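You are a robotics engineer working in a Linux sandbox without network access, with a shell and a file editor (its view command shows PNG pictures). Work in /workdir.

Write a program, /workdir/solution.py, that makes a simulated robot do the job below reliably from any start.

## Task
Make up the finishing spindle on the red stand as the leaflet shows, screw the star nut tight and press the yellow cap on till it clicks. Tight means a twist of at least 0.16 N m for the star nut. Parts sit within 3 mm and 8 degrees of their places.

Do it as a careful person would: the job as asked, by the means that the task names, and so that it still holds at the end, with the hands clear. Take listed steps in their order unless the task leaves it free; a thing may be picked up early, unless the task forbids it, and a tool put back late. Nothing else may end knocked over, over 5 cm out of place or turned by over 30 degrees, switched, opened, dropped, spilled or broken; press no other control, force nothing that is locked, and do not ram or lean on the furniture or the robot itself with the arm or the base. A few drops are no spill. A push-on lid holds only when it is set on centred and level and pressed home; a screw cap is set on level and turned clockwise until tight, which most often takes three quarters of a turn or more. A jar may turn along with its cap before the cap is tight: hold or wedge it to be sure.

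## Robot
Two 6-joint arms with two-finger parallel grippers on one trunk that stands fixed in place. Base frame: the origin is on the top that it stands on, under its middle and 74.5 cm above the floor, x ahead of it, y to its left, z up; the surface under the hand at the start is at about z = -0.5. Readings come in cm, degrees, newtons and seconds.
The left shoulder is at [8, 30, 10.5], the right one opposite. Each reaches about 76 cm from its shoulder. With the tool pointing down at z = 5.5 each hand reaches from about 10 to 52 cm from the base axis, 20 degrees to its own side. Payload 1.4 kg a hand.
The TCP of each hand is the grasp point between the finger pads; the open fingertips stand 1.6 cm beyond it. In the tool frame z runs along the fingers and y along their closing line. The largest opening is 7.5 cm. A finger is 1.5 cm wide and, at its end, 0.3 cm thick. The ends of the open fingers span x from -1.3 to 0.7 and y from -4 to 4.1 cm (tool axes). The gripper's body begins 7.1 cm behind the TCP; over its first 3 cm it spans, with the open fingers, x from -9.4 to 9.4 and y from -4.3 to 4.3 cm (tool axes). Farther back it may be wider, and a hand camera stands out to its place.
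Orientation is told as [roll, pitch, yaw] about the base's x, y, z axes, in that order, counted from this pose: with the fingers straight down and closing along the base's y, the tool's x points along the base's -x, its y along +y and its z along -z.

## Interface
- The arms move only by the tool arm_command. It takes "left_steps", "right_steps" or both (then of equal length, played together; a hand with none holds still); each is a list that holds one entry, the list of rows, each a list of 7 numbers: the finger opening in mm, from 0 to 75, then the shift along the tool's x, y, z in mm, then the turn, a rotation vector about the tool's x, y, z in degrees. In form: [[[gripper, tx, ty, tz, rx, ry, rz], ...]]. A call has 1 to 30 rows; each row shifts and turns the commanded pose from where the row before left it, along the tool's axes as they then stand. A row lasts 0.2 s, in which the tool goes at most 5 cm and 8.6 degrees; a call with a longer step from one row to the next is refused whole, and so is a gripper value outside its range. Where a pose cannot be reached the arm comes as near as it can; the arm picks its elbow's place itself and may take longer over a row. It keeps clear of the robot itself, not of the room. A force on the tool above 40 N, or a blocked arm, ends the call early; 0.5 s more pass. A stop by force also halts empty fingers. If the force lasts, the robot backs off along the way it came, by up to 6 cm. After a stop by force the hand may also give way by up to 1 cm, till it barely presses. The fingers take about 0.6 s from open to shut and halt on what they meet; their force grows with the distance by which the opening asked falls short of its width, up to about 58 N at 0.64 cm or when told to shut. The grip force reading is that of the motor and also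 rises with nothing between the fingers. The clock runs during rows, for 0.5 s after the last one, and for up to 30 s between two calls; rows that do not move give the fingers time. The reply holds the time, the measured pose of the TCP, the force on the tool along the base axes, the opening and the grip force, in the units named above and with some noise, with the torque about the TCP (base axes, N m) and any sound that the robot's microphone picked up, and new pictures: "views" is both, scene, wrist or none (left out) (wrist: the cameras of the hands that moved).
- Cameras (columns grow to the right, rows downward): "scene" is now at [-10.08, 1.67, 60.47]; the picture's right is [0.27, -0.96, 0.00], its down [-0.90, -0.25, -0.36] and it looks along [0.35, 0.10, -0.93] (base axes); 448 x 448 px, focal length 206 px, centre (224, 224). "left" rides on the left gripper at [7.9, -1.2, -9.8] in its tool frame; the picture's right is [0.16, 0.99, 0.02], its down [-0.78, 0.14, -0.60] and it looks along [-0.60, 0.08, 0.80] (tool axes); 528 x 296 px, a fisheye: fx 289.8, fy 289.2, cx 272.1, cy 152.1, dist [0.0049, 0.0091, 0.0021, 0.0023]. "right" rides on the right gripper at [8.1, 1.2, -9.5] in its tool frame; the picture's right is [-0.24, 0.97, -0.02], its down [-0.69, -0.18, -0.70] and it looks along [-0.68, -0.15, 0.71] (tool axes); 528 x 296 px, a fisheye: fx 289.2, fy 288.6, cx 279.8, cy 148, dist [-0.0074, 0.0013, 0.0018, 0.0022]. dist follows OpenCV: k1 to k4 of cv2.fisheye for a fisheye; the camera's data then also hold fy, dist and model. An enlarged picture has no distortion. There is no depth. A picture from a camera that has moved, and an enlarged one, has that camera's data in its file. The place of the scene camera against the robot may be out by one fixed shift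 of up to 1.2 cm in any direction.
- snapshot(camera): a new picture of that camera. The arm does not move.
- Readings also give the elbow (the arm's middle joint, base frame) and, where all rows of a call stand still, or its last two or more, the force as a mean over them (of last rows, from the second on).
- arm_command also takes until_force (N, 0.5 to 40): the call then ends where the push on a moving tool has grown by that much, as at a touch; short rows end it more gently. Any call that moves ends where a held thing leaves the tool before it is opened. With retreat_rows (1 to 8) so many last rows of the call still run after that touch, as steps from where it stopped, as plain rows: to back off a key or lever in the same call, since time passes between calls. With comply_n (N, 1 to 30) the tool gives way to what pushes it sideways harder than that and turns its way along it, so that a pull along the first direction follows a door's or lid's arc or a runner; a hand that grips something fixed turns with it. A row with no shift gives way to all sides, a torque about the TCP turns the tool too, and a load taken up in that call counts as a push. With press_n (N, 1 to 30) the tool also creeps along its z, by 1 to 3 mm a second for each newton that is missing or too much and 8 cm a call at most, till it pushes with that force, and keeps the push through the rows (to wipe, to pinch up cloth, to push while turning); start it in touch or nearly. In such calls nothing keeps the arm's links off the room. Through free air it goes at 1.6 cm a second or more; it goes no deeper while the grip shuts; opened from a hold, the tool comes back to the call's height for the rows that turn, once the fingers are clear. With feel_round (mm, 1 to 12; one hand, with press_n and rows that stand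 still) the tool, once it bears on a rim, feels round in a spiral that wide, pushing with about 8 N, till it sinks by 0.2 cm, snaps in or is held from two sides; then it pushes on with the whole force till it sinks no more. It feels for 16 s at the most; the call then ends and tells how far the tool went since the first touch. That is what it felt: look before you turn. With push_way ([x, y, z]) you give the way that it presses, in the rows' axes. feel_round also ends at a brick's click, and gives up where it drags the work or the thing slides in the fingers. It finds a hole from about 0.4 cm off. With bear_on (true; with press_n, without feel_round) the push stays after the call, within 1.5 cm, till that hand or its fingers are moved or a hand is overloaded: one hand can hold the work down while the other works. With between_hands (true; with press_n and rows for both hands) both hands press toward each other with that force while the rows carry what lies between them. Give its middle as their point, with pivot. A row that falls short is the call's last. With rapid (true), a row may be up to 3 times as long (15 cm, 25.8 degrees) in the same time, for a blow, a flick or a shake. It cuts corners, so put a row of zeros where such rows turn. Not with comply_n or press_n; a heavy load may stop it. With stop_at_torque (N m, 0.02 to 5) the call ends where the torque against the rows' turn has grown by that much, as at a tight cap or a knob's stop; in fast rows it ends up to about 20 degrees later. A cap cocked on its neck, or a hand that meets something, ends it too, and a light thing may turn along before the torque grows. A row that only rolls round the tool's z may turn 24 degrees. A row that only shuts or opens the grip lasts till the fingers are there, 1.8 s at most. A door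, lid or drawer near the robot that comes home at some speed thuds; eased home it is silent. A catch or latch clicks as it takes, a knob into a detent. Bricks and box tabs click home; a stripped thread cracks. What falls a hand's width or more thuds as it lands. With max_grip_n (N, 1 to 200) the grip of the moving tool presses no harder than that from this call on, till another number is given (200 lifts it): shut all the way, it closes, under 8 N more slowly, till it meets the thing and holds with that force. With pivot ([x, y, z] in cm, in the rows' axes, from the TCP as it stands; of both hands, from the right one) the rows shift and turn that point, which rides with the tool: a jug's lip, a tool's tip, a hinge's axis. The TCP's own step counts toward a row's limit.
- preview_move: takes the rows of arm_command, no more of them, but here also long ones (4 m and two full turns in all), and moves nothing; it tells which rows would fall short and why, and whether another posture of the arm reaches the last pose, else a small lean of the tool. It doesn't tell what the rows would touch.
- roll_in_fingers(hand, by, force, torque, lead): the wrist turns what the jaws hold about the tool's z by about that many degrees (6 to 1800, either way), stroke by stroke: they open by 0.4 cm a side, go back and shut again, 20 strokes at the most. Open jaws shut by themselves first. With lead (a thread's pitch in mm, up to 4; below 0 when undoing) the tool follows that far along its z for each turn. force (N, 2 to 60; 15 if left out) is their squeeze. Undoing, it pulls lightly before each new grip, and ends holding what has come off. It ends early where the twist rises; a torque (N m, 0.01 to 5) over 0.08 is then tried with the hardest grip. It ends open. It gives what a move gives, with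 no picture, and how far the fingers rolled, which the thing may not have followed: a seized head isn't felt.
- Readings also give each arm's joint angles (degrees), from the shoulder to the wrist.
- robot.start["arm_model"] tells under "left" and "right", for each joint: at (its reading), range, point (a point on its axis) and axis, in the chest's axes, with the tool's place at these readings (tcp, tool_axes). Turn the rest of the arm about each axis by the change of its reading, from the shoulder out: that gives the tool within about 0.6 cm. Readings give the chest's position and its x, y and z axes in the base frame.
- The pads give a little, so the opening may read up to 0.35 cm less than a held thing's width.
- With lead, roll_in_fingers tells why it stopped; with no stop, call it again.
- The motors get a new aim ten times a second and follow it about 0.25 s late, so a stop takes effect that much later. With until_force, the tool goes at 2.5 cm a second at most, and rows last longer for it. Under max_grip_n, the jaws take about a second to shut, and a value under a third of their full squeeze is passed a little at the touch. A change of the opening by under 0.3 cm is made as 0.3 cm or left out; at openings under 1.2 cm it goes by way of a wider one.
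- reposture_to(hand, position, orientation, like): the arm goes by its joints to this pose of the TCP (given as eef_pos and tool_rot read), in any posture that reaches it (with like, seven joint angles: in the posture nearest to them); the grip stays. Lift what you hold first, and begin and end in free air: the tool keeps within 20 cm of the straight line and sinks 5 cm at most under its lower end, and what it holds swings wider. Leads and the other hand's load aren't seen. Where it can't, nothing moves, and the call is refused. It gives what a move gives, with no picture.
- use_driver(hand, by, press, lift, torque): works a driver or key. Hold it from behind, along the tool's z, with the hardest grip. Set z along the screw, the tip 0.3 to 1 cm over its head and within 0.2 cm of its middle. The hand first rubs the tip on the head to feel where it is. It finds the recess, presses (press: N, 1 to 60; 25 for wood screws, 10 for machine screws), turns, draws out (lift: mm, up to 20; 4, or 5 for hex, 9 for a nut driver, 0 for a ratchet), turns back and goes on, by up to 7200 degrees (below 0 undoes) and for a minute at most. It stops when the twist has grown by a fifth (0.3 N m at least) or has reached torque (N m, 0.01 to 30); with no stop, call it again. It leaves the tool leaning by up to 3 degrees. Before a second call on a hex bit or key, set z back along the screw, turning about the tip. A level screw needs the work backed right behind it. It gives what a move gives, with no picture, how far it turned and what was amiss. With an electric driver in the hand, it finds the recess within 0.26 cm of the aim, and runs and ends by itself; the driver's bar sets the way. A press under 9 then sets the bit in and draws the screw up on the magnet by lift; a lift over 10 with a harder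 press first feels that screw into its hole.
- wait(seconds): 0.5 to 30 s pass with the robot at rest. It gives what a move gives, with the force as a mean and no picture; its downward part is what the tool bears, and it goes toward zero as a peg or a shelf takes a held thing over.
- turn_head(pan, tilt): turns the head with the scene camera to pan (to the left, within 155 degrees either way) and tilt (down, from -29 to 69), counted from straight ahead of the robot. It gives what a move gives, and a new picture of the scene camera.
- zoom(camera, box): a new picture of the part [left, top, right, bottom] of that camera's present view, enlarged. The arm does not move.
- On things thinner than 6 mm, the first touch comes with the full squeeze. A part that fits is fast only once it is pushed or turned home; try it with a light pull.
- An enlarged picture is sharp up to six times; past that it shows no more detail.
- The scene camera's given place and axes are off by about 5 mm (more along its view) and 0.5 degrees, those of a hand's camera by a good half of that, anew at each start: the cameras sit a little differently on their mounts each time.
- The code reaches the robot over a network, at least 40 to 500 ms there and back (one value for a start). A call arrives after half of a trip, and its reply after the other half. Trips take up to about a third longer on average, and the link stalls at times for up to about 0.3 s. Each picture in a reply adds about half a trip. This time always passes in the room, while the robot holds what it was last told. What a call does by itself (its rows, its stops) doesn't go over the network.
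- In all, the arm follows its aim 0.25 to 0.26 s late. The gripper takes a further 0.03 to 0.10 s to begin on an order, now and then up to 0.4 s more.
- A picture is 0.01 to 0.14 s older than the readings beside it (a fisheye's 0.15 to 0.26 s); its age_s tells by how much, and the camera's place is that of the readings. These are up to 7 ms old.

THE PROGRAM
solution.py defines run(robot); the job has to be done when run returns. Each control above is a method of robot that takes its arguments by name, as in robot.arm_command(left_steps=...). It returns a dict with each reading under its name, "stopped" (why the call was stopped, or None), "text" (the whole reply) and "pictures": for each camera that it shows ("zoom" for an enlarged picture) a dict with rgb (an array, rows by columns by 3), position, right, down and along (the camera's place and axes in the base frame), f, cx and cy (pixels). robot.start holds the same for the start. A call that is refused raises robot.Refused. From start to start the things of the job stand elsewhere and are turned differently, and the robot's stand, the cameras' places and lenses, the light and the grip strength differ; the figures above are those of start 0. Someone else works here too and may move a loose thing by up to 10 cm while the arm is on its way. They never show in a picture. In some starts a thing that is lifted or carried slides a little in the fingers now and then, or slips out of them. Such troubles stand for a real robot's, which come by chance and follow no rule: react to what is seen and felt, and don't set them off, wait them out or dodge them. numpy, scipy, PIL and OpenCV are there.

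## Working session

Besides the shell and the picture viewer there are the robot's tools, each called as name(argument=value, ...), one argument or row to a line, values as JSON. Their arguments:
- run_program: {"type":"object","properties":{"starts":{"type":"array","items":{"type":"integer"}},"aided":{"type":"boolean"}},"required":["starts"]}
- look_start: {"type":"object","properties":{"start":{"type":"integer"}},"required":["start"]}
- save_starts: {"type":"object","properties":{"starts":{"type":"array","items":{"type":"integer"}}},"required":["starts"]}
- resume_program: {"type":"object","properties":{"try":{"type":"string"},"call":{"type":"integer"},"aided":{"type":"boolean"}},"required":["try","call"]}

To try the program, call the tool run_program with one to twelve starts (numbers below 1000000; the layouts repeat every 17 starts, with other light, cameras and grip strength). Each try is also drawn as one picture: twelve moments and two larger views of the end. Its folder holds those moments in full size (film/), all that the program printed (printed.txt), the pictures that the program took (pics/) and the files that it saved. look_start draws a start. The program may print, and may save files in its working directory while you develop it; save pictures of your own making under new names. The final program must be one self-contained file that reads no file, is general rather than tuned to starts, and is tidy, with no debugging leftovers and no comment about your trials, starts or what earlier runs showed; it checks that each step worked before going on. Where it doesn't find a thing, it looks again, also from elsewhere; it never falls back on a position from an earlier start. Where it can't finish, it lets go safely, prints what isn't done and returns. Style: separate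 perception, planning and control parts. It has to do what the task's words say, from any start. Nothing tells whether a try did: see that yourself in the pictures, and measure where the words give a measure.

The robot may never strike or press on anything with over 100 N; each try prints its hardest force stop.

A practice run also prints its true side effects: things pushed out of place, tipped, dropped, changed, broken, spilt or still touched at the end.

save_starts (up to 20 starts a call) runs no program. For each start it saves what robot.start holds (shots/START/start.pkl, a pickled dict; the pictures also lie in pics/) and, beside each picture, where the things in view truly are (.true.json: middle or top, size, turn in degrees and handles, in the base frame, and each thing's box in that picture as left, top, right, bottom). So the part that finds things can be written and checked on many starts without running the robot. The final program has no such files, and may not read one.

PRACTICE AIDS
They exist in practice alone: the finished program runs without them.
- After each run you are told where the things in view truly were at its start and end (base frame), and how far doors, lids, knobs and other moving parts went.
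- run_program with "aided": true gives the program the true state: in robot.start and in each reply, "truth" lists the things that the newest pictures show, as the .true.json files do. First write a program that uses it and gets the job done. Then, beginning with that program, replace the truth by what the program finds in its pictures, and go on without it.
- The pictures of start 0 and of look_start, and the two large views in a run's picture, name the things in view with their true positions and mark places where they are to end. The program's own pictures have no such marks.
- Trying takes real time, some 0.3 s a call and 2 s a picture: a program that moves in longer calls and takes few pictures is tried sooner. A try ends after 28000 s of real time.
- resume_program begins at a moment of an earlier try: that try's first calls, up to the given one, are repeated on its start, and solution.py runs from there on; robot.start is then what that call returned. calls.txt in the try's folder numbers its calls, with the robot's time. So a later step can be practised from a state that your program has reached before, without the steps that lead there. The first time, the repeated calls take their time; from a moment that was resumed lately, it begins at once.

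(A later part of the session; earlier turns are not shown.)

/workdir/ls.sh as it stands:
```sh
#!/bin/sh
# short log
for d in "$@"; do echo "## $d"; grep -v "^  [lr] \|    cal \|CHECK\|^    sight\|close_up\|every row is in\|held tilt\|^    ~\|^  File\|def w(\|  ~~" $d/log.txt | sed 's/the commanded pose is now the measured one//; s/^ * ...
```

```bash
cd /workdir; ./ls.sh runs/031_*
```

```text
## runs/031_start0
| [31.57 13.59 -0.49] 95.74 0.94 [40.22 -4.12 -0.49] 0.63 ['fla', 'sco', 'sho', 'bri', 'lon', 'cal', 'fla', 'sta', 'thr'] ['left'] | MISSING [] t 32.9 
===== flange t33 | bp 6.95 left [45.45 36.72 -0.46] tilt 38.0 az -10.33 | on 0.38 
===== scouring drum t120 | < 83 preview_move left hand would fall short: row 1, 2, 3, 4 (row 1: joint 4 at its end (1 is at the shoulder); short by 40.1 cm and 142.0 degrees; no | < 84 preview_move left hand would fall short: row 1, 2, 3, 4 (row 1: joint 4 at its end (1 is at the shoulder); short by 40.0 cm and 142.0 degrees; an | < 85 preview_move left hand would fall short: row 1, 2, 3, 4 (row 1: joint 4 at its end (1 is at the shoulder); short by 40.1 cm and 142.0 degrees; no | < 86 preview_move left hand would fall short: row 1, 2, 3, 4 (row 1: joint 4 at its end (1 is at the shoulder); short by 40.0 cm and 141.0 degrees; an | < 87 preview_move left hand would fall short: row 1, 2, 3, 4 (row 1: joint 4 at its end (1 is at the shoulder); short by 40.1 cm and 142.0 degrees; no | < 88 preview_move left hand would fall short: row 1, 2, 3, 4 (row 1: joint 4 at its end (1 is at the shoulder); short by 31.6 cm and 50.0 degrees; ano | < 89 preview_move left hand would fall short: row 1, 2, 3, 4 (row 1: joint 4 at its end (1 is at the shoulder); short by 32.5 cm and 50.0 degrees; ano | < 90 preview_move left hand would fall short: row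 1, 2, 3, 4 (row 1: joint 4 at its end (1 is at the shoulder); short by 22.1 cm and 36.0 degrees; ano | < 91 preview_move left hand would fall short: row 1, 2, 3, 4 (row 1: joint 4 at its end (1 is at the shoulder); short by 40.1 cm and 143.0 degrees; no | < 92 preview_move left hand would fall short: row 1, 2, 3, 4 (row 1: joint 4 at its end (1 is at the shoulder); short by 40.0 cm and 141.0 degrees; an | < 93 preview_move left hand would fall short: row 1, 2, 3, 4 (row 1: joint 4 at its end (1 is at the shoulder); short by 33.1 cm and 50.0 degrees; ano | < 94 preview_move left hand would fall short: row 1, 2, 3, 4 (row 1: the arm can't take that pose from this posture; short by 30.6 cm and 51.0 degrees | bp | < 95 preview_move left hand would fall short: row 1, 2, 3, 4 (row 1: joint 4 at its end (1 is at the shoulder); short by 39.9 cm and 140.0 degrees; an | < 96 preview_move left hand would fall short: row 1, 2, 3, 4 (row 1: joint 4 at its end (1 is at the shoulder); short by 40.0 cm and 140.0 degrees; an | < 97 preview_move left hand would fall short: row 1, 2, 3, 4 (row 1: joint 4 at its end (1 is at the shoulder); short by 39.9 cm and 139.0 degrees; an | < 98 preview_move left hand would fall short: row 1, 2, 3, 4 (row 1: joint 4 at its end (1 is at the shoulder); short by 40.0 cm and 141.0 degrees; an | < 99 preview_move left hand would fall short: row 1, 2, 3, 4 (row 1: joint 4 at its end (1 is at the shoulder); short by 39.8 cm and 139.0 degrees; an | < 100 preview_move left hand would fall short: row 1, 2, 3, 4 (row 1: joint 4 at its end (1 is at the shoulder); short by 40.0 cm and 141.0 degrees; a | < 101 preview_move left hand would fall short: row 1, 2, 3, 4 (row 1: joint 4 at its end (1 is at the shoulder); short by 39.7 cm and 138.0 degrees; a | < 102 preview_move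 left hand would fall short: row 1, 2, 3, 4 (row 1: joint 4 at its end (1 is at the shoulder); short by 40.0 cm and 141.0 degrees; a | < 103 preview_move left hand would fall short: row 1, 2, 3, 4 (row 1: joint 4 at its end (1 is at the shoulder); short by 28.4 cm and 53.0 degrees; an | < 104 preview_move left hand would fall short: row 1, 2, 3, 4 (row 1: joint 4 at its end (1 is at the shoulder); short by 28.5 cm and 52.0 degrees; an | < 105 preview_move left hand would fall short: row 1, 2, 3, 4 (row 1: joint 4 at its end (1 is at the shoulder); short by 28.2 cm and 54.0 degrees; an | < 106 preview_move left hand would fall short: row 1, 2, 3, 4 (row 1: joint 4 at its end (1 is at the shoulder); short by 28.9 cm and 51.0 degrees; an | < 107 preview_move left hand would fall short: row 1, 2, 3, 4 (row 1: joint 4 at its end (1 is at the shoulder); short by 28.2 cm and 55.0 degrees; an | < 108 preview_move left hand would fall short: row 1, 2, 3, 4 (row 1: joint 4 at its end (1 is at the shoulder); short by 40.0 cm and 142.0 degrees; a | < 109 preview_move left hand would fall short: row 1, 2, 3, 4 (row 1: joint 4 at its end (1 is at the shoulder); short by 39.7 cm and 138.0 degrees; a | < 110 preview_move left hand would fall short: row 1, 2, 3, 4 (row 1: the arm can't take that pose from this posture; short by 30.3 cm and 52.0 degree | < 111 preview_move left hand would fall short: row 1, 2, 3, 4 (row 1: joint 4 at its end (1 is at the shoulder); short by 28.2 cm and 57.0 degrees; an | < 112 preview_move left hand would fall short: row 1, 2, 3, 4 (row 1: joint 4 at its end (1 is at the shoulder); short by 39.6 cm and 137.0 degrees; a | < 113 preview_move left hand would fall short: row 1, 2, 3, 4 (row 1: joint 4 at its end (1 is at the shoulder); short by 40.1 cm and 142.0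 degrees; n | < 114 preview_move left hand would fall short: row 1, 2, 3, 4 (row 1: the arm can't take that pose from this posture; short by 30.6 cm and 51.0 degree | < 115 preview_move left hand would fall short: row 1, 2, 3, 4 (row 1: joint 4 at its end (1 is at the shoulder); short by 28.6 cm and 59.0 degrees; an | < 116 preview_move left hand would fall short: row 1, 2, 3, 4 (row 1: joint 4 at its end (1 is at the shoulder); short by 28.9 cm and 62.0 degrees; an | < 117 preview_move left hand would fall short: row 1, 2, 3, 4 (row 1: joint 4 at its end (1 is at the shoulder); short by 39.4 cm and 136.0 degrees; a | < 118 preview_move left hand would fall short: row 1, 2, 3, 4 (row 1: joint 4 at its end (1 is at the shoulder); short by 22.1 cm and 36.0 degrees; an | < 119 preview_move left hand would fall short: row 1, 2, 3, 4 (row 1: joint 4 at its end (1 is at the shoulder); short by 37.0 cm and 97.0 degrees; an | < 120 preview_move left hand would fall short: row 1, 2, 3, 4 (row 1: joint 4 at its end (1 is at the shoulder); short by 36.6 cm and 97.0 degrees; an | < 121 preview_move left hand would fall short: row 1, 2, 3, 4 (row 1: joint 4 at its end (1 is at the shoulder); short by 40.1 cm and 142.0 degrees; n | < 122 preview_move left hand would fall short: row 1, 2, 3, 4 (row 1: joint 4 at its end (1 is at the shoulder); short by 37.3 cm and 97.0 degrees; an | < 123 preview_move left hand would fall short: row 1, 2, 3, 4 (row 1: joint 4 at its end (1 is at the shoulder); short by 36.3 cm and 97.0 degrees; an | < 124 preview_move left hand would fall short: row 1, 2, 3, 4 (row 1: joint 4 at its end (1 is at the shoulder); short by 29.3 cm and 64.0 degrees; no | < 125 preview_move left hand would fall short: row 1, 2, 3, 4 (row 1: joint 4 at its end (1 is at the shoulder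); short by 35.9 cm and 97.0 degrees; an | < 126 preview_move left hand would fall short: row 1, 2, 3, 4 (row 1: joint 4 at its end (1 is at the shoulder); short by 37.6 cm and 97.0 degrees; an | < 127 preview_move left hand would fall short: row 1, 2, 3, 4 (row 1: joint 4 at its end (1 is at the shoulder); short by 39.4 cm and 135.0 degrees; a | < 128 preview_move left hand would fall short: row 1, 2, 3, 4 (row 1: joint 4 at its end (1 is at the shoulder); short by 31.6 cm and 50.0 degrees; an | < 129 preview_move left hand would fall short: row 1, 2, 3, 4 (row 1: joint 4 at its end (1 is at the shoulder); short by 37.7 cm and 96.0 degrees; an | < 130 preview_move left hand would fall short: row 1, 2, 3, 4 (row 1: joint 4 at its end (1 is at the shoulder); short by 29.7 cm and 67.0 degrees; no | < 131 preview_move left hand would fall short: row 1, 2, 3, 4 (row 1: joint 4 at its end (1 is at the shoulder); short by 39.2 cm and 135.0 degrees; a | < 132 preview_move left hand would fall short: row 1, 2, 3, 4 (row 1: joint 4 at its end (1 is at the shoulder); short by 40.1 cm and 142.0 degrees; n | < 133 preview_move left hand would fall short: row 1, 2, 3, 4 (row 1: joint 4 at its end (1 is at the shoulder); short by 38.0 cm and 96.0 degrees; an | < 134 preview_move left hand would fall short: row 1, 2, 3, 4 (row 1: joint 4 at its end (1 is at the shoulder); short by 30.2 cm and 69.0 degrees; no | best_pick False | PRINT Trouble: the scouring drum is out of reach. | on None | < 139 preview_move left hand would fall short: row 1, 2, 3, 4 (row 1: joint 4 at its end (1 is at the shoulder); short by 40.1 cm and 142.0 degrees; n | < 140 preview_move left hand would fall short: row 1, 2, 3, 4 (row 1: joint 4 at its end (1 is at the shoulder); short by 40.0 cm and 142.0 degrees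; a | < 141 preview_move left hand would fall short: row 1, 2, 3, 4 (row 1: joint 4 at its end (1 is at the shoulder); short by 40.1 cm and 142.0 degrees; n | < 142 preview_move left hand would fall short: row 1, 2, 3, 4 (row 1: joint 4 at its end (1 is at the shoulder); short by 40.0 cm and 141.0 degrees; a | < 143 preview_move left hand would fall short: row 1, 2, 3, 4 (row 1: joint 4 at its end (1 is at the shoulder); short by 40.1 cm and 142.0 degrees; n | < 144 preview_move left hand would fall short: row 1, 2, 3, 4 (row 1: joint 4 at its end (1 is at the shoulder); short by 31.6 cm and 50.0 degrees; an | < 145 preview_move left hand would fall short: row 1, 2, 3, 4 (row 1: joint 4 at its end (1 is at the shoulder); short by 32.5 cm and 50.0 degrees; an | < 146 preview_move left hand would fall short: row 1, 2, 3, 4 (row 1: joint 4 at its end (1 is at the shoulder); short by 22.1 cm and 36.0 degrees; an | < 147 preview_move left hand would fall short: row 1, 2, 3, 4 (row 1: joint 4 at its end (1 is at the shoulder); short by 40.1 cm and 143.0 degrees; n | < 148 preview_move left hand would fall short: row 1, 2, 3, 4 (row 1: joint 4 at its end (1 is at the shoulder); short by 40.0 cm and 141.0 degrees; a | < 149 preview_move left hand would fall short: row 1, 2, 3, 4 (row 1: joint 4 at its end (1 is at the shoulder); short by 33.1 cm and 50.0 degrees; an | < 150 preview_move left hand would fall short: row 1, 2, 3, 4 (row 1: the arm can't take that pose from this posture; short by 30.6 cm and 51.0 degree | bp | < 151 preview_move left hand would fall short: row 1, 2, 3, 4 (row 1: joint 4 at its end (1 is at the shoulder); short by 39.9 cm and 140.0 degrees; a | < 152 preview_move left hand would fall short: row 1, 2, 3, 4 (row 1: joint 4 at its end (1 is at the shoulder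); short by 40.0 cm and 140.0 degrees; a | < 153 preview_move left hand would fall short: row 1, 2, 3, 4 (row 1: joint 4 at its end (1 is at the shoulder); short by 39.9 cm and 139.0 degrees; a | < 154 preview_move left hand would fall short: row 1, 2, 3, 4 (row 1: joint 4 at its end (1 is at the shoulder); short by 40.0 cm and 141.0 degrees; a | < 155 preview_move left hand would fall short: row 1, 2, 3, 4 (row 1: joint 4 at its end (1 is at the shoulder); short by 39.8 cm and 139.0 degrees; a | < 156 preview_move left hand would fall short: row 1, 2, 3, 4 (row 1: joint 4 at its end (1 is at the shoulder); short by 40.0 cm and 141.0 degrees; a | < 157 preview_move left hand would fall short: row 1, 2, 3, 4 (row 1: joint 4 at its end (1 is at the shoulder); short by 39.8 cm and 138.0 degrees; a | < 158 preview_move left hand would fall short: row 1, 2, 3, 4 (row 1: joint 4 at its end (1 is at the shoulder); short by 40.0 cm and 141.0 degrees; a | < 159 preview_move left hand would fall short: row 1, 2, 3, 4 (row 1: joint 4 at its end (1 is at the shoulder); short by 28.4 cm and 53.0 degrees; an | < 160 preview_move left hand would fall short: row 1, 2, 3, 4 (row 1: joint 4 at its end (1 is at the shoulder); short by 28.5 cm and 52.0 degrees; an | < 161 preview_move left hand would fall short: row 1, 2, 3, 4 (row 1: joint 4 at its end (1 is at the shoulder); short by 28.2 cm and 54.0 degrees; an | < 162 preview_move left hand would fall short: row 1, 2, 3, 4 (row 1: joint 4 at its end (1 is at the shoulder); short by 28.9 cm and 51.0 degrees; an | < 163 preview_move left hand would fall short: row 1, 2, 3, 4 (row 1: joint 4 at its end (1 is at the shoulder); short by 28.2 cm and 55.0 degrees; an | < 164 preview_move left hand would fall short: row 1, 2, 3, 4 (row 1: joint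 4 at its end (1 is at the shoulder); short by 40.0 cm and 142.0 degrees; a | < 165 preview_move left hand would fall short: row 1, 2, 3, 4 (row 1: joint 4 at its end (1 is at the shoulder); short by 39.7 cm and 138.0 degrees; a | < 166 preview_move left hand would fall short: row 1, 2, 3, 4 (row 1: the arm can't take that pose from this posture; short by 30.3 cm and 52.0 degree | < 167 preview_move left hand would fall short: row 1, 2, 3, 4 (row 1: joint 4 at its end (1 is at the shoulder); short by 28.2 cm and 57.0 degrees; an | < 168 preview_move left hand would fall short: row 1, 2, 3, 4 (row 1: joint 4 at its end (1 is at the shoulder); short by 39.6 cm and 137.0 degrees; a | < 169 preview_move left hand would fall short: row 1, 2, 3, 4 (row 1: joint 4 at its end (1 is at the shoulder); short by 40.1 cm and 142.0 degrees; n | < 170 preview_move left hand would fall short: row 1, 2, 3, 4 (row 1: the arm can't take that pose from this posture; short by 30.6 cm and 51.0 degree | < 171 preview_move left hand would fall short: row 1, 2, 3, 4 (row 1: joint 4 at its end (1 is at the shoulder); short by 28.7 cm and 59.0 degrees; an | < 172 preview_move left hand would fall short: row 1, 2, 3, 4 (row 1: joint 4 at its end (1 is at the shoulder); short by 28.9 cm and 62.0 degrees; an | < 173 preview_move left hand would fall short: row 1, 2, 3, 4 (row 1: joint 4 at its end (1 is at the shoulder); short by 39.4 cm and 136.0 degrees; a | < 174 preview_move left hand would fall short: row 1, 2, 3, 4 (row 1: joint 4 at its end (1 is at the shoulder); short by 22.1 cm and 36.0 degrees; an | < 175 preview_move left hand would fall short: row 1, 2, 3, 4 (row 1: joint 4 at its end (1 is at the shoulder); short by 37.0 cm and 97.0 degrees; an | < 176 preview_move left hand would fall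 short: row 1, 2, 3, 4 (row 1: joint 4 at its end (1 is at the shoulder); short by 36.6 cm and 97.0 degrees; an | < 177 preview_move left hand would fall short: row 1, 2, 3, 4 (row 1: joint 4 at its end (1 is at the shoulder); short by 40.1 cm and 142.0 degrees; n | < 178 preview_move left hand would fall short: row 1, 2, 3, 4 (row 1: joint 4 at its end (1 is at the shoulder); short by 37.3 cm and 97.0 degrees; an | < 179 preview_move left hand would fall short: row 1, 2, 3, 4 (row 1: joint 4 at its end (1 is at the shoulder); short by 36.4 cm and 97.0 degrees; an | < 180 preview_move left hand would fall short: row 1, 2, 3, 4 (row 1: joint 4 at its end (1 is at the shoulder); short by 29.3 cm and 64.0 degrees; no | < 181 preview_move left hand would fall short: row 1, 2, 3, 4 (row 1: joint 4 at its end (1 is at the shoulder); short by 35.9 cm and 97.0 degrees; an | < 182 preview_move left hand would fall short: row 1, 2, 3, 4 (ro< truncated 23811 characters > 4 (row 1: joint 4 at its end (1 is at the shoulder); short by 29.3 cm and 64.0 degrees; no | < 349 preview_move left hand would fall short: row 1, 2, 3, 4 (row 1: joint 4 at its end (1 is at the shoulder); short by 35.9 cm and 97.0 degrees; an | < 350 preview_move left hand would fall short: row 1, 2, 3, 4 (row 1: joint 4 at its end (1 is at the shoulder); short by 37.6 cm and 97.0 degrees; an | < 351 preview_move left hand would fall short: row 1, 2, 3, 4 (row 1: joint 4 at its end (1 is at the shoulder); short by 39.4 cm and 135.0 degrees; a | < 352 preview_move left hand would fall short: row 1, 2, 3, 4 (row 1: joint 4 at its end (1 is at the shoulder); short by 31.6 cm and 50.0 degrees; an | < 353 preview_move left hand would fall short: row 1, 2, 3, 4 (row 1: joint 4 at its end (1 is at the shoulder); short by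 37.7 cm and 96.0 degrees; an | < 354 preview_move left hand would fall short: row 1, 2, 3, 4 (row 1: joint 4 at its end (1 is at the shoulder); short by 29.7 cm and 67.0 degrees; no | < 355 preview_move left hand would fall short: row 1, 2, 3, 4 (row 1: joint 4 at its end (1 is at the shoulder); short by 39.3 cm and 135.0 degrees; a | < 356 preview_move left hand would fall short: row 1, 2, 3, 4 (row 1: joint 4 at its end (1 is at the shoulder); short by 40.1 cm and 142.0 degrees; n | < 357 preview_move left hand would fall short: row 1, 2, 3, 4 (row 1: joint 4 at its end (1 is at the shoulder); short by 38.0 cm and 96.0 degrees; an | < 358 preview_move left hand would fall short: row 1, 2, 3, 4 (row 1: joint 4 at its end (1 is at the shoulder); short by 30.2 cm and 69.0 degrees; no | best_pick False | PRINT Trouble: the scouring drum is out of reach. | on None | < 363 preview_move left hand would fall short: row 1, 2, 3, 4 (row 1: joint 4 at its end (1 is at the shoulder); short by 40.1 cm and 142.0 degrees; n | < 364 preview_move left hand would fall short: row 1, 2, 3, 4 (row 1: joint 4 at its end (1 is at the shoulder); short by 40.0 cm and 142.0 degrees; a | < 365 preview_move left hand would fall short: row 1, 2, 3, 4 (row 1: joint 4 at its end (1 is at the shoulder); short by 40.1 cm and 142.0 degrees; n | < 366 preview_move left hand would fall short: row 1, 2, 3, 4 (row 1: joint 4 at its end (1 is at the shoulder); short by 40.0 cm and 141.0 degrees; a | < 367 preview_move left hand would fall short: row 1, 2, 3, 4 (row 1: joint 4 at its end (1 is at the shoulder); short by 40.1 cm and 142.0 degrees; n | < 368 preview_move left hand would fall short: row 1, 2, 3, 4 (row 1: joint 4 at its end (1 is at the shoulder); short by 31.6 cm and 50.0 degrees; an | < 369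 preview_move left hand would fall short: row 1, 2, 3, 4 (row 1: joint 4 at its end (1 is at the shoulder); short by 32.5 cm and 50.0 degrees; an | < 370 preview_move left hand would fall short: row 1, 2, 3, 4 (row 1: joint 4 at its end (1 is at the shoulder); short by 22.1 cm and 36.0 degrees; an | < 371 preview_move left hand would fall short: row 1, 2, 3, 4 (row 1: joint 4 at its end (1 is at the shoulder); short by 40.1 cm and 143.0 degrees; n | < 372 preview_move left hand would fall short: row 1, 2, 3, 4 (row 1: joint 4 at its end (1 is at the shoulder); short by 40.0 cm and 141.0 degrees; a | < 373 preview_move left hand would fall short: row 1, 2, 3, 4 (row 1: joint 4 at its end (1 is at the shoulder); short by 33.1 cm and 50.0 degrees; an | < 374 preview_move left hand would fall short: row 1, 2, 3, 4 (row 1: the arm can't take that pose from this posture; short by 30.6 cm and 51.0 degree | bp | < 375 preview_move left hand would fall short: row 1, 2, 3, 4 (row 1: joint 4 at its end (1 is at the shoulder); short by 39.9 cm and 140.0 degrees; a | < 376 preview_move left hand would fall short: row 1, 2, 3, 4 (row 1: joint 4 at its end (1 is at the shoulder); short by 40.0 cm and 140.0 degrees; a | < 377 preview_move left hand would fall short: row 1, 2, 3, 4 (row 1: joint 4 at its end (1 is at the shoulder); short by 39.9 cm and 139.0 degrees; a | < 378 preview_move left hand would fall short: row 1, 2, 3, 4 (row 1: joint 4 at its end (1 is at the shoulder); short by 40.0 cm and 141.0 degrees; a | < 379 preview_move left hand would fall short: row 1, 2, 3, 4 (row 1: joint 4 at its end (1 is at the shoulder); short by 39.8 cm and 139.0 degrees; a | < 380 preview_move left hand would fall short: row 1, 2, 3, 4 (row 1: joint 4 at its end (1 is at the shoulder); short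 by 40.0 cm and 141.0 degrees; a | < 381 preview_move left hand would fall short: row 1, 2, 3, 4 (row 1: joint 4 at its end (1 is at the shoulder); short by 39.7 cm and 138.0 degrees; a | < 382 preview_move left hand would fall short: row 1, 2, 3, 4 (row 1: joint 4 at its end (1 is at the shoulder); short by 40.0 cm and 141.0 degrees; a | < 383 preview_move left hand would fall short: row 1, 2, 3, 4 (row 1: joint 4 at its end (1 is at the shoulder); short by 28.4 cm and 53.0 degrees; an | < 384 preview_move left hand would fall short: row 1, 2, 3, 4 (row 1: joint 4 at its end (1 is at the shoulder); short by 28.5 cm and 52.0 degrees; an | < 385 preview_move left hand would fall short: row 1, 2, 3, 4 (row 1: joint 4 at its end (1 is at the shoulder); short by 28.2 cm and 54.0 degrees; an | < 386 preview_move left hand would fall short: row 1, 2, 3, 4 (row 1: joint 4 at its end (1 is at the shoulder); short by 28.9 cm and 51.0 degrees; an | < 387 preview_move left hand would fall short: row 1, 2, 3, 4 (row 1: joint 4 at its end (1 is at the shoulder); short by 28.2 cm and 55.0 degrees; an | < 388 preview_move left hand would fall short: row 1, 2, 3, 4 (row 1: joint 4 at its end (1 is at the shoulder); short by 40.0 cm and 142.0 degrees; a | < 389 preview_move left hand would fall short: row 1, 2, 3, 4 (row 1: joint 4 at its end (1 is at the shoulder); short by 39.7 cm and 138.0 degrees; a | < 390 preview_move left hand would fall short: row 1, 2, 3, 4 (row 1: the arm can't take that pose from this posture; short by 30.3 cm and 52.0 degree | < 391 preview_move left hand would fall short: row 1, 2, 3, 4 (row 1: joint 4 at its end (1 is at the shoulder); short by 28.2 cm and 57.0 degrees; an | < 392 preview_move left hand would fall short: row 1, 2, 3, 4 (row 1: joint 4 at its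 end (1 is at the shoulder); short by 39.6 cm and 137.0 degrees; a | < 393 preview_move left hand would fall short: row 1, 2, 3, 4 (row 1: joint 4 at its end (1 is at the shoulder); short by 40.1 cm and 142.0 degrees; n | < 394 preview_move left hand would fall short: row 1, 2, 3, 4 (row 1: the arm can't take that pose from this posture; short by 30.6 cm and 51.0 degree | < 395 preview_move left hand would fall short: row 1, 2, 3, 4 (row 1: joint 4 at its end (1 is at the shoulder); short by 28.7 cm and 59.0 degrees; an | < 396 preview_move left hand would fall short: row 1, 2, 3, 4 (row 1: joint 4 at its end (1 is at the shoulder); short by 28.9 cm and 62.0 degrees; an | < 397 preview_move left hand would fall short: row 1, 2, 3, 4 (row 1: joint 4 at its end (1 is at the shoulder); short by 39.4 cm and 136.0 degrees; a | < 398 preview_move left hand would fall short: row 1, 2, 3, 4 (row 1: joint 4 at its end (1 is at the shoulder); short by 22.1 cm and 36.0 degrees; an | < 399 preview_move left hand would fall short: row 1, 2, 3, 4 (row 1: joint 4 at its end (1 is at the shoulder); short by 37.0 cm and 97.0 degrees; an | < 400 preview_move left hand would fall short: row 1, 2, 3, 4 (row 1: joint 4 at its end (1 is at the shoulder); short by 36.6 cm and 97.0 degrees; an | < 401 preview_move left hand would fall short: row 1, 2, 3, 4 (row 1: joint 4 at its end (1 is at the shoulder); short by 40.1 cm and 142.0 degrees; n | < 402 preview_move left hand would fall short: row 1, 2, 3, 4 (row 1: joint 4 at its end (1 is at the shoulder); short by 37.3 cm and 97.0 degrees; an | < 403 preview_move left hand would fall short: row 1, 2, 3, 4 (row 1: joint 4 at its end (1 is at the shoulder); short by 36.4 cm and 97.0 degrees; an | < 404 preview_move left hand would fall short: row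 1, 2, 3, 4 (row 1: joint 4 at its end (1 is at the shoulder); short by 29.3 cm and 64.0 degrees; no | < 405 preview_move left hand would fall short: row 1, 2, 3, 4 (row 1: joint 4 at its end (1 is at the shoulder); short by 35.9 cm and 97.0 degrees; an | < 406 preview_move left hand would fall short: row 1, 2, 3, 4 (row 1: joint 4 at its end (1 is at the shoulder); short by 37.6 cm and 97.0 degrees; an | < 407 preview_move left hand would fall short: row 1, 2, 3, 4 (row 1: joint 4 at its end (1 is at the shoulder); short by 39.4 cm and 135.0 degrees; a | < 408 preview_move left hand would fall short: row 1, 2, 3, 4 (row 1: joint 4 at its end (1 is at the shoulder); short by 31.6 cm and 50.0 degrees; an | < 409 preview_move left hand would fall short: row 1, 2, 3, 4 (row 1: joint 4 at its end (1 is at the shoulder); short by 37.7 cm and 96.0 degrees; an | < 410 preview_move left hand would fall short: row 1, 2, 3, 4 (row 1: joint 4 at its end (1 is at the shoulder); short by 29.7 cm and 67.0 degrees; no | < 411 preview_move left hand would fall short: row 1, 2, 3, 4 (row 1: joint 4 at its end (1 is at the shoulder); short by 39.2 cm and 135.0 degrees; a | < 412 preview_move left hand would fall short: row 1, 2, 3, 4 (row 1: joint 4 at its end (1 is at the shoulder); short by 40.1 cm and 142.0 degrees; n | < 413 preview_move left hand would fall short: row 1, 2, 3, 4 (row 1: joint 4 at its end (1 is at the shoulder); short by 38.0 cm and 96.0 degrees; an | < 414 preview_move left hand would fall short: row 1, 2, 3, 4 (row 1: joint 4 at its end (1 is at the shoulder); short by 29.9 cm and 69.0 degrees; no | best_pick False | PRINT Trouble: the scouring drum is out of reach. | on None | Traceback (most recent call last): | for k in j.order: j.fit(k) | log('=====',k.name,'t%.0f'%DEV['link'].readings['clock']);checkpoint(s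);return o(s,k) | ~^^^^^ | raise Trouble(f"the {kind.name} could not be put on") | <run_path>.Trouble: the scouring drum could not be put on |  
## runs/031_start14
| [ 25.66 -11.29  -0.5 ] -1.36 0.91 [45.72 -4.16 -0.5 ] 0.72 ['fla', 'sco', 'sho', 'bri', 'lon', 'cal', 'fla', 'sta', 'thr'] ['left', 'right'] | MISSING [] t 43.6 
===== flange t44 | bp 5.24 left [22.46  8.93 -0.49] tilt 38.0 az -62.01 | PRINT Trouble: the flange is not where it was seen. | on None | bp 11.89 right [ 37.09 -25.6   -0.44] tilt 38.0 az 38.05 | on 0.38 
===== scouring drum t196 | bp 2.94 left [ 20.03 -24.88  -0.02] tilt 42.0 az -67.72 | on 0.13 
===== short spacer t266 | bp 4.06 left [15.66 -4.51 -0.04] tilt 38.0 az -74.36 | on 0.15 
===== bristle wheel t338 | bp 2.56 left [35.59 39.94  0.05] tilt 42.0 az 5.09 | on 0.45 
===== long spacer t409 | bp 2.51 left [39.47  4.3  -0.06] tilt 38.0 az -37.53 | on 0.26 
===== calico mop t466 | bp 0.72 right [ 26.55 -57.67  -0.08] tilt 38.0 az -42.22 | on 0.17 
===== flange t531 | bp 0.19 left [30.12  8.81  0.01] tilt 38.0 az -41.29 | on 0.17 
===== star nut t614 | bp 0.92 left [35.07 24.1   0.03] tilt 38.0 az 8.09 | on 1.37 | TWIST 0.07 | < 529 stopped in row 4 (right hand): the torque grew by the amount asked;  | TWIST 0.68 | on 0.45 
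===== thread cap t1159 | bp 3.22 right [ 12.91 -14.48  -0.02] tilt 30.0 az 15.99 | on 0.8 | < 607 heard: snap | on 0.61 | DONE 
## runs/031_start16
| [ 28.37 -18.62  -0.5 ] 1.72 0.91 [ 50.72 -20.83  -0.5 ] 0.67 ['fla', 'sco', 'sho', 'bri', 'lon', 'cal', 'fla', 'sta', 'thr'] ['left', 'right'] | MISSING ['calico mop'] t 48.3 
===== flange t48 | bp 8.96 right [40.24  1.38 -0.47] tilt 38.0 az 32.5 | on 0.56 
===== scouring drum t144 | bp 9.34 right [ 25.31 -46.15  -0.42] tilt 42.0 az -76.12 | PRINT Trouble: the scouring drum is not where it was seen. | on None | bp 7.78 right [ 33.29 -42.14  -0.43] tilt 46.0 az -17.28 | on 0.09 
===== short spacer t222 | bp 11.46 left [ 37.06 -18.61  -0.46] tilt 46.0 az -77.42 | on -0.05 
===== bristle wheel t313 | bp 7.39 left [32.8  29.08 -0.27] tilt 50.0 az -27.2 | < 202 heard: thud stopped in row 13 (left hand): the held thing left the tool;  | PRINT Trouble: the left arm did not finish a move: stopped in row 13 (left hand): the held thing left the tool; . | on None | bp 5.9 right [38.38 18.21 -0.56] tilt 42.0 az 84.09 | on 0.39 
===== long spacer t406 | bp 4.74 right [ 17.18 -44.22  -0.65] tilt 34.0 az -91.81 | on 0.17 
===== calico mop t462 | PRINT Trouble: the calico mop is nowhere to be seen. | on None | PRINT Trouble: the calico mop is nowhere to be seen. | on None | PRINT Trouble: the calico mop is nowhere to be seen. | on None | PRINT Trouble: the calico mop is nowhere to be seen. | on None | PRINT Trouble: the calico mop is nowhere to be seen. | on None | PRINT Trouble: the calico mop is nowhere to be seen. | on None | Traceback (most recent call last): | for k in j.order: j.fit(k) | log('=====',k.name,'t%.0f'%DEV['link'].readings['clock']);checkpoint(s);return o(s,k) | ~^^^^^ | raise Trouble(f"the {kind.name} could not be put on")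 | <run_path>.Trouble: the calico mop could not be put on |  
## runs/031_start5
| [ 25.39 -12.5   -0.5 ] 4.28 0.91 [48.3  -0.35 -0.5 ] 0.74 ['fla', 'sco', 'sho', 'bri', 'lon', 'cal', 'fla', 'sta', 'thr'] ['left', 'right'] | MISSING [] t 35.3 
===== flange t35 | bp 5.14 left [28.04 14.51 -0.49] tilt 38.0 az -35.1 | on 0.42 
===== scouring drum t142 | bp 3.09 left [ 16.28 -18.97  -0.71] tilt 42.0 az -63.56 | on 0.1 
===== short spacer t208 | bp 3.04 left [37.92  2.76 -0.32] tilt 38.0 az -40.48 | on 0.16 
===== bristle wheel t270 | bp 3.71 right [ 38.49 -48.85  -0.39] tilt 42.0 az -29.11 | on 0.41 
===== long spacer t364 | bp 2.51 right [ 31.5  -26.61  -0.  ] tilt 38.0 az 7.58 | on 0.1 
===== calico mop t416 | bp 1.29 left [30.29 32.3  -0.05] tilt 42.0 az 23.72 | on 0.21 
===== flange t473 | bp 0.23 left [10.94 -8.7   0.07] tilt 38.0 az -82.73 | < 265 left hand out of reach, approached as far as the arm can: row 1 (row 1: the arm would meet the robot's body; short by 0.8 cm and 0.0 | PRINT Trouble: the left arm did not finish a move: out of reach. | on None | bp 0.23 left [10.89 -8.72  0.04] tilt 38.0 az -82.81 | < 278 left hand out of reach, approached as far as the arm can: row 1 (row 1: the arm would meet the robot's body; short by 0.4 cm and 0.0 | PRINT Trouble: the left arm did not finish a move: out of reach. | on None | < 285 preview_move left hand would fall short: row 4 (row 4: the arm would meet the robot's body; short by 0.4 cm and 0.0 degrees; no clear posture re | < 286 preview_move left hand would fall short: row 3 (row 3: the arm would meet the robot's body; short by 0.4 cm and 0.0 degrees; another posture of  | bp 0.53 left [10.85 -8.73  0.03] tilt 38.0 az -102.87 | on 0.06 
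===== star nut t581 | bp 0.77 right [ 42.42 -20.89  -0.05] tilt 34.0 az 47.27 | on 1.25 | TWIST 0.06 | < 498 stopped in row 4 (right hand): the torque grew by the amount asked;  | TWIST 0.65 | on 0.33 
===== thread cap t1057 | bp 1.07 right [ 9.23 10.1  -0.13] tilt 34.0 az 95.39 | on 0.63 | < 575 heard: snap | on 0.54 | DONE 
```

```bash
cd /workdir && ls dev && wc -l dev/*.py && cat dev/build.sh && cat ls.sh && cat dev/j_job.py
```

```text
a_geometry.py
b_fitting.py
base0.py
build.sh
c_shapes.py
d_arm.py
d_cal.py
d_dims.py
d_dims2.py
d_err.py
d_finger.py
d_hand.py
d_m.py
d_p1.py
d_p2.py
d_p3.py
d_p4.py
d_r.py
d_s1.py
d_s2.py
d_s3.py
d_stand.py
d_tip.py
d_util.py
e_world.py
f_sight.py
f_survey.py
g_planning.py
h_control.py
i_job.py
j_job.py
kin0.py
s1.pkl
tipobs.pkl
x1.py
x2.py
x3.py
x4.py
x5.py
x6.py
x_arm.py
x_base.py
z_dev.py
   228 dev/a_geometry.py
   236 dev/b_fitting.py
    38 dev/base0.py
   121 dev/c_shapes.py
    16 dev/d_arm.py
    21 dev/d_cal.py
    39 dev/d_dims.py
    28 dev/d_dims2.py
    29 dev/d_err.py
    42 dev/d_finger.py
    14 dev/d_hand.py
    15 dev/d_m.py
    24 dev/d_p1.py
    10 dev/d_p2.py
    12 dev/d_p3.py
     5 dev/d_p4.py
    17 dev/d_r.py
    17 dev/d_s1.py
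    25 dev/d_s2.py
    25 dev/d_s3.py
    40 dev/d_stand.py
    34 dev/d_tip.py
    33 dev/d_util.py
   132 dev/e_world.py
    36 dev/f_sight.py
   166 dev/f_survey.py
   263 dev/g_planning.py
   209 dev/h_control.py
   278 dev/i_job.py
   226 dev/j_job.py
    17 dev/kin0.py
    17 dev/x1.py
    18 dev/x2.py
    18 dev/x3.py
    20 dev/x4.py
     8 dev/x5.py
    17 dev/x6.py
   140 dev/x_arm.py
    42 dev/x_base.py
    81 dev/z_dev.py
  2757 total
#!/bin/sh
# usage: build.sh [harness]  (dev build);  build.sh final
cd /workdir/dev
P="a_*.py b_*.py c_*.py e_*.py f_*.py g_*.py h_*.py i_*.py j_*.py"
if [ "$1" = final ]; then cat $P > ../solution.py; else cat $P z_dev.py $1 > ../solution.py; fi
python -m py_compile ../solution.py
#!/bin/sh
# short log
for d in "$@"; do echo "## $d"; grep -v "^  [lr] \|    cal \|CHECK\|^    sight\|close_up\|every row is in\|held tilt\|^    ~\|^  File\|def w(\|  ~~" $d/log.txt | sed 's/the commanded pose is now the measured one//; s/^ *//' | cut -c1-150 | awk '/^=====/{printf "\n%s ",$0;next}{printf "| %s ",$0}END{print ""}' | sed 's/best_pick True/bp/g; s/on_spindle [a-z ]*/on /g; s/arm_command //g'; done


class Surveyor:
    """Finds things with the scene camera, and keeps the world up to date."""

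    TILES = [(47, 0), (7, 0), (47, 42), (47, -42), (7, 42), (7, -42)]
    SURE = 0.52

    def __init__(self, head):
        self.head, self.fitters, self.grey = head, [], None
        stand = self.find_stand()
        self.world = World(Pose(stand.pose.p, turn(2, stand.pose.yaw)), stand.scale)
        self.calibration = Calibration(self.world, head.whole.pose.p)
        self.find_leaflet()

    def find_stand(self):
        for pan in (0, 45, -45):
            for place in red_patches(self.head.face(pan))[:3]:
                found = sight_stand(self.head.look([place + 9 * UP], 14, pan), place)
                if found.support > 0.45:
                    return found
        raise Trouble("the red stand is not to be seen")

    def find_leaflet(self):
        """Locate the leaflet; returns a view of the whole page."""
        for pan in (0, 45, -45):
            guesses = leaflet_guesses(self.head.face(pan), self.world.stand.p)
            found = sight_leaflet(self.head.look(page_corners(guesses[0]), 4, pan), guesses)
            if found.support > 0.4:
                view = self.head.look(page_corners(found), 1)
                self.world.leaflet = sight_leaflet(view, [found])
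                return view
        raise Trouble("the leaflet is not to be seen")

    def take_stock(self):
        """With the arms out of the view, sight the stand and the leaflet again; returns the parts in their order."""
        self.clear_view()
        world, stand = self.world, self.find_stand()
        world.stand, world.scale = Pose(stand.pose.p, turn(2, stand.pose.yaw)), stand.scale
        self.calibration.begin(self.head.whole.pose.p)
        self.head.calibration = self.calibration
        self.grey = colour_at(self.head.whole, world.stand.p + lifted(polygon(12, 60), 0))
        return read_leaflet(self.find_leaflet(), world.leaflet)

    def clear_view(self, posture=0):
        for fitter in self.fitters:
            fitter.park(posture)

    def missing(self, kinds):
        found = [part.kind for part in self.world.loose]
        return [kind for kind in dict.fromkeys(kinds) if found.count(kind) < kinds.count(kind)]

    def close_up(self, part, pan=None):
        """Renew a part's pose by an enlarged picture; returns its likeness."""
        kind = part.kind
        view = self.head.look([part.pose.p + UP], kind.radius + 3, pan)
        found = sight_loose(view, kind, part.pose.p, self.world.scale, 2)
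        score = likeness(view, kind, found, self.grey)
        if score > self.SURE and not (part.turn_known and np.linalg.norm(found.pose.p - part.pose.p) < 0.7):
            found = sight_bore(view, found) if kind in WHEELS else found
            part.pose, part.turn_known = Pose(found.pose.p, turn(2, found.pose.yaw)), False
        return score

    def adopt(self, spotted, kinds, confirm):
        """Add spotted parts of the missing kinds to the world."""
        world = self.world
        for score, part in distinct(spotted):
            taken = any(part.overlaps(other) for other in world.loose) or np.linalg.norm(part.pose.p - world.stand.p) < 4
            if part.kind in self.missing(kinds) and score > 0.33 and not taken and confirm(score, part):
                world.loose.append(part)

    def scan(self, kinds, tiles, pan=None):
        world, spotted = self.world, []
        for x, y in tiles if self.missing(kinds) else ():
            cells = grid(np.array([x, y, world.table]), 5)
            view = self.head.look([cells.mean(0)], 28, pan)
            spotted += [(score, part) for score, part in spot_parts(view, self.missing(kinds), cells, world.scale, self.grey)
                        if not world.hides(part.pose.p, view.pose.p)]
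        self.adopt(spotted, kinds, lambda score, part: self.close_up(part, pan) > self.SURE)

    def scan_by_hand(self, kinds, place):
        for fitter in sorted(self.fitters, key=lambda fitter: np.linalg.norm(place - fitter.arm.kin.base)):
            if self.missing(kinds):
                with suppress(Trouble):
                    spotted = spot_parts(fitter.look_down_on(place), self.missing(kinds), grid(place, 5, 6), self.world.scale, None)
                    self.adopt(spotted, kinds, lambda score, part: score > self.SURE)
                fitter.park()

    def search(self, kinds, postures=(0,)):
        """Look over the bench for those of these parts whose places are not known."""
        for posture in postures:
            if self.missing(kinds):
                self.clear_view(posture)
            self.scan(kinds, self.TILES)
            for side in (1, -1):
                self.scan(kinds, [(-3, 0), (12, 42 * side)], 90 * side)

    def locate(self, kind):
        """The loose parts of a kind, seen afresh. One that is gone is looked for from more and more sides."""
        world = self.world
        self.clear_view()
        eye = self.head.face(0).pose.p
        for part in [part for part in world.loose if part.kind is kind]:
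            hidden = any(world.hides(point, eye) for point in part.pose.p + lifted(polygon(kind.radius, 6), 0))
            if not hidden and self.close_up(part) < self.SURE:
                world.forget(part)
        if world.last_place is not None:
            self.scan([kind], [world.last_place[:2]])
            self.scan_by_hand([kind], world.last_place)
        self.search([kind], (0, 1))
        for place in [world.stand.p + 15 * heading(bearing(world.stand.p - eye)), (12, 45, 0), (12, -45, 0)]:
            self.scan_by_hand([kind], np.append(place[:2], world.table))
        self.clear_view()
        if self.missing([kind]):
            raise Trouble(f"the {kind.name} is nowhere to be seen")
        return [part for part in world.loose if part.kind is kind]

    def height_on_spindle(self, kind, expected):
        """How far above its seat the next part sits on the spindle, or None if it is not on it."""
        world = self.world
        self.clear_view()
        view = self.head.look([world.seat, world.tip], kind.radius + 1.5, 0)
        found = sight_on_spindle(view, kind, world)
        return found.pose.p[2] - world.seat[2] if likeness(view, kind, found, self.grey) > (0.25 if expected else 0.5) else None


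class Job:
    ATTEMPTS = 6
    RELAY = 16

    def __init__(self, robot):
        link = Link(robot)
        self.surveyor = Surveyor(Head(link))
        self.world = world = self.surveyor.world
        arms = [Arm(link, hand, self.surveyor.calibration) for hand in HANDS]
        self.fitters = self.surveyor.fitters = [Fitter(arm, other, world) for arm, other in (arms, arms[::-1])
                                                if not world.behind_leaflet(arm.pose.p, world.tip)]
        self.order = self.surveyor.take_stock()

    def best_pick(self, parts, to_mount):
        """The best way to take one of these parts: (cost, fitter, part, grasp, azimuth)."""
        options = [(cost, fitter, part, grasp, azimuth) for part in parts for fitter in self.fitters
                   for cost, grasp, azimuth in fitter.planner(part).picks(part, to_mount)]
        for option in sorted(options, key=lambda option: option[0])[:40]:
            _, fitter, part, grasp, azimuth = option
            shifts = [3 * UP, 0 * UP, -2 * heading(bearing(part.pose.p)), -2 * heading(0)]
            if fitter.arm.can_follow(fitter.arm.kin.along([grasp.at(part.pose.p + shift, azimuth) for shift in shifts])):
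                return option
        return np.inf, None, None, None, None

    def put_aside(self, fitter):
        """Set the held part down on the bare mat, where it is easy to take again."""
        world, grasp = self.world, fitter.arm.grasp
        places = grid(np.array([30, fitter.arm.kin.base[1] / 2, world.table]), 11, 4)
        edges = Edges(self.surveyor.head.look([places.mean(0)], 30))
        options = []
        for place in places:
            cost = 10 * clutter(edges, place, grasp.kind.radius + 1.5, self.surveyor.grey)
            if cost < 12 and world.vacant(place, grasp.kind.radius + 1.5):
                options.append((cost + fitter.planner().setting_down(grasp, place)[0], place))
        if not options or min(cost for cost, _ in options) == np.inf:
            raise Trouble(f"there is no free place for the {grasp.kind.name}")
        fitter.set_down(min(options, key=lambda option: option[0])[1])

    def fetch(self, kind):
        """Get a part into the hand that can mount it, by way of a better place on the table if need be."""
        parts = self.surveyor.locate(kind)
        cost, fitter, *pick = self.best_pick(parts, True)
        if cost > self.RELAY:
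            easier, mover, *move = self.best_pick(parts, False)
            if easier + self.RELAY < cost:
                mover.pick(*move)
                self.put_aside(mover)
                cost, fitter, *pick = self.best_pick(self.surveyor.locate(kind), True)
        if not fitter:
            raise Trouble(f"the {kind.name} is out of reach")
        fitter.pick(*pick)
        return fitter

    def clear_hands(self):
        for fitter in self.fitters:
            if fitter.arm.grasp and fitter.arm.reading("grip_width") > 0.4:
                self.put_aside(fitter)
            fitter.arm.grasp = None
            fitter.park()

    def finish(self, kind, height):
        """Bring home a part that is on the spindle."""
        place = self.world.seat + height * UP
        (cost, grasp, azimuth), fitter = min(((fitter.planner().regrip(kind, place), fitter) for fitter in self.fitters),
                                             key=lambda option: option[0][0])
        if cost == np.inf:
            raise Trouble(f"no hand gets at the {kind.name} on the spindle")
        {NUT: fitter.tighten, CAP: fitter.press_home}.get(kind, fitter.reseat)(grasp, place, azimuth)

    def fit(self, kind):
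        height, fast = None, kind not in (NUT, CAP)
        for _ in range(self.ATTEMPTS):
            expected = height is not None
            try:
                if expected:
                    self.finish(kind, height)
                    fast = True
                else:
                    self.fetch(kind).mount()
                    expected = True
            except Trouble as trouble:
                print(f"Trouble: {trouble}.")
            self.clear_hands()
            height = self.surveyor.height_on_spindle(kind, expected)
            if fast and height is not None and height < 1.2:
                self.world.stack.append(kind)
                return
        raise Trouble(f"the {kind.name} could not be put on")

    def make_room(self):
        """Move the parts that would be hard to take once the wheels overhang them."""
        for part in list(self.world.loose):
            below = self.order[:len(self.order) - 1 - self.order[::-1].index(part.kind)]
            now, later = (min([np.inf] + [cost for fitter in self.fitters for cost, _, _ in
                                          Planner(replace(self.world, loose=[], stack=stack), fitter.arm.hand).picks(part)])
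                          for stack in ([], below))
            if later > now + self.RELAY:
                _, fitter, *pick = self.best_pick([part], False)
                fitter.pick(*pick)
                self.clear_hands()
```

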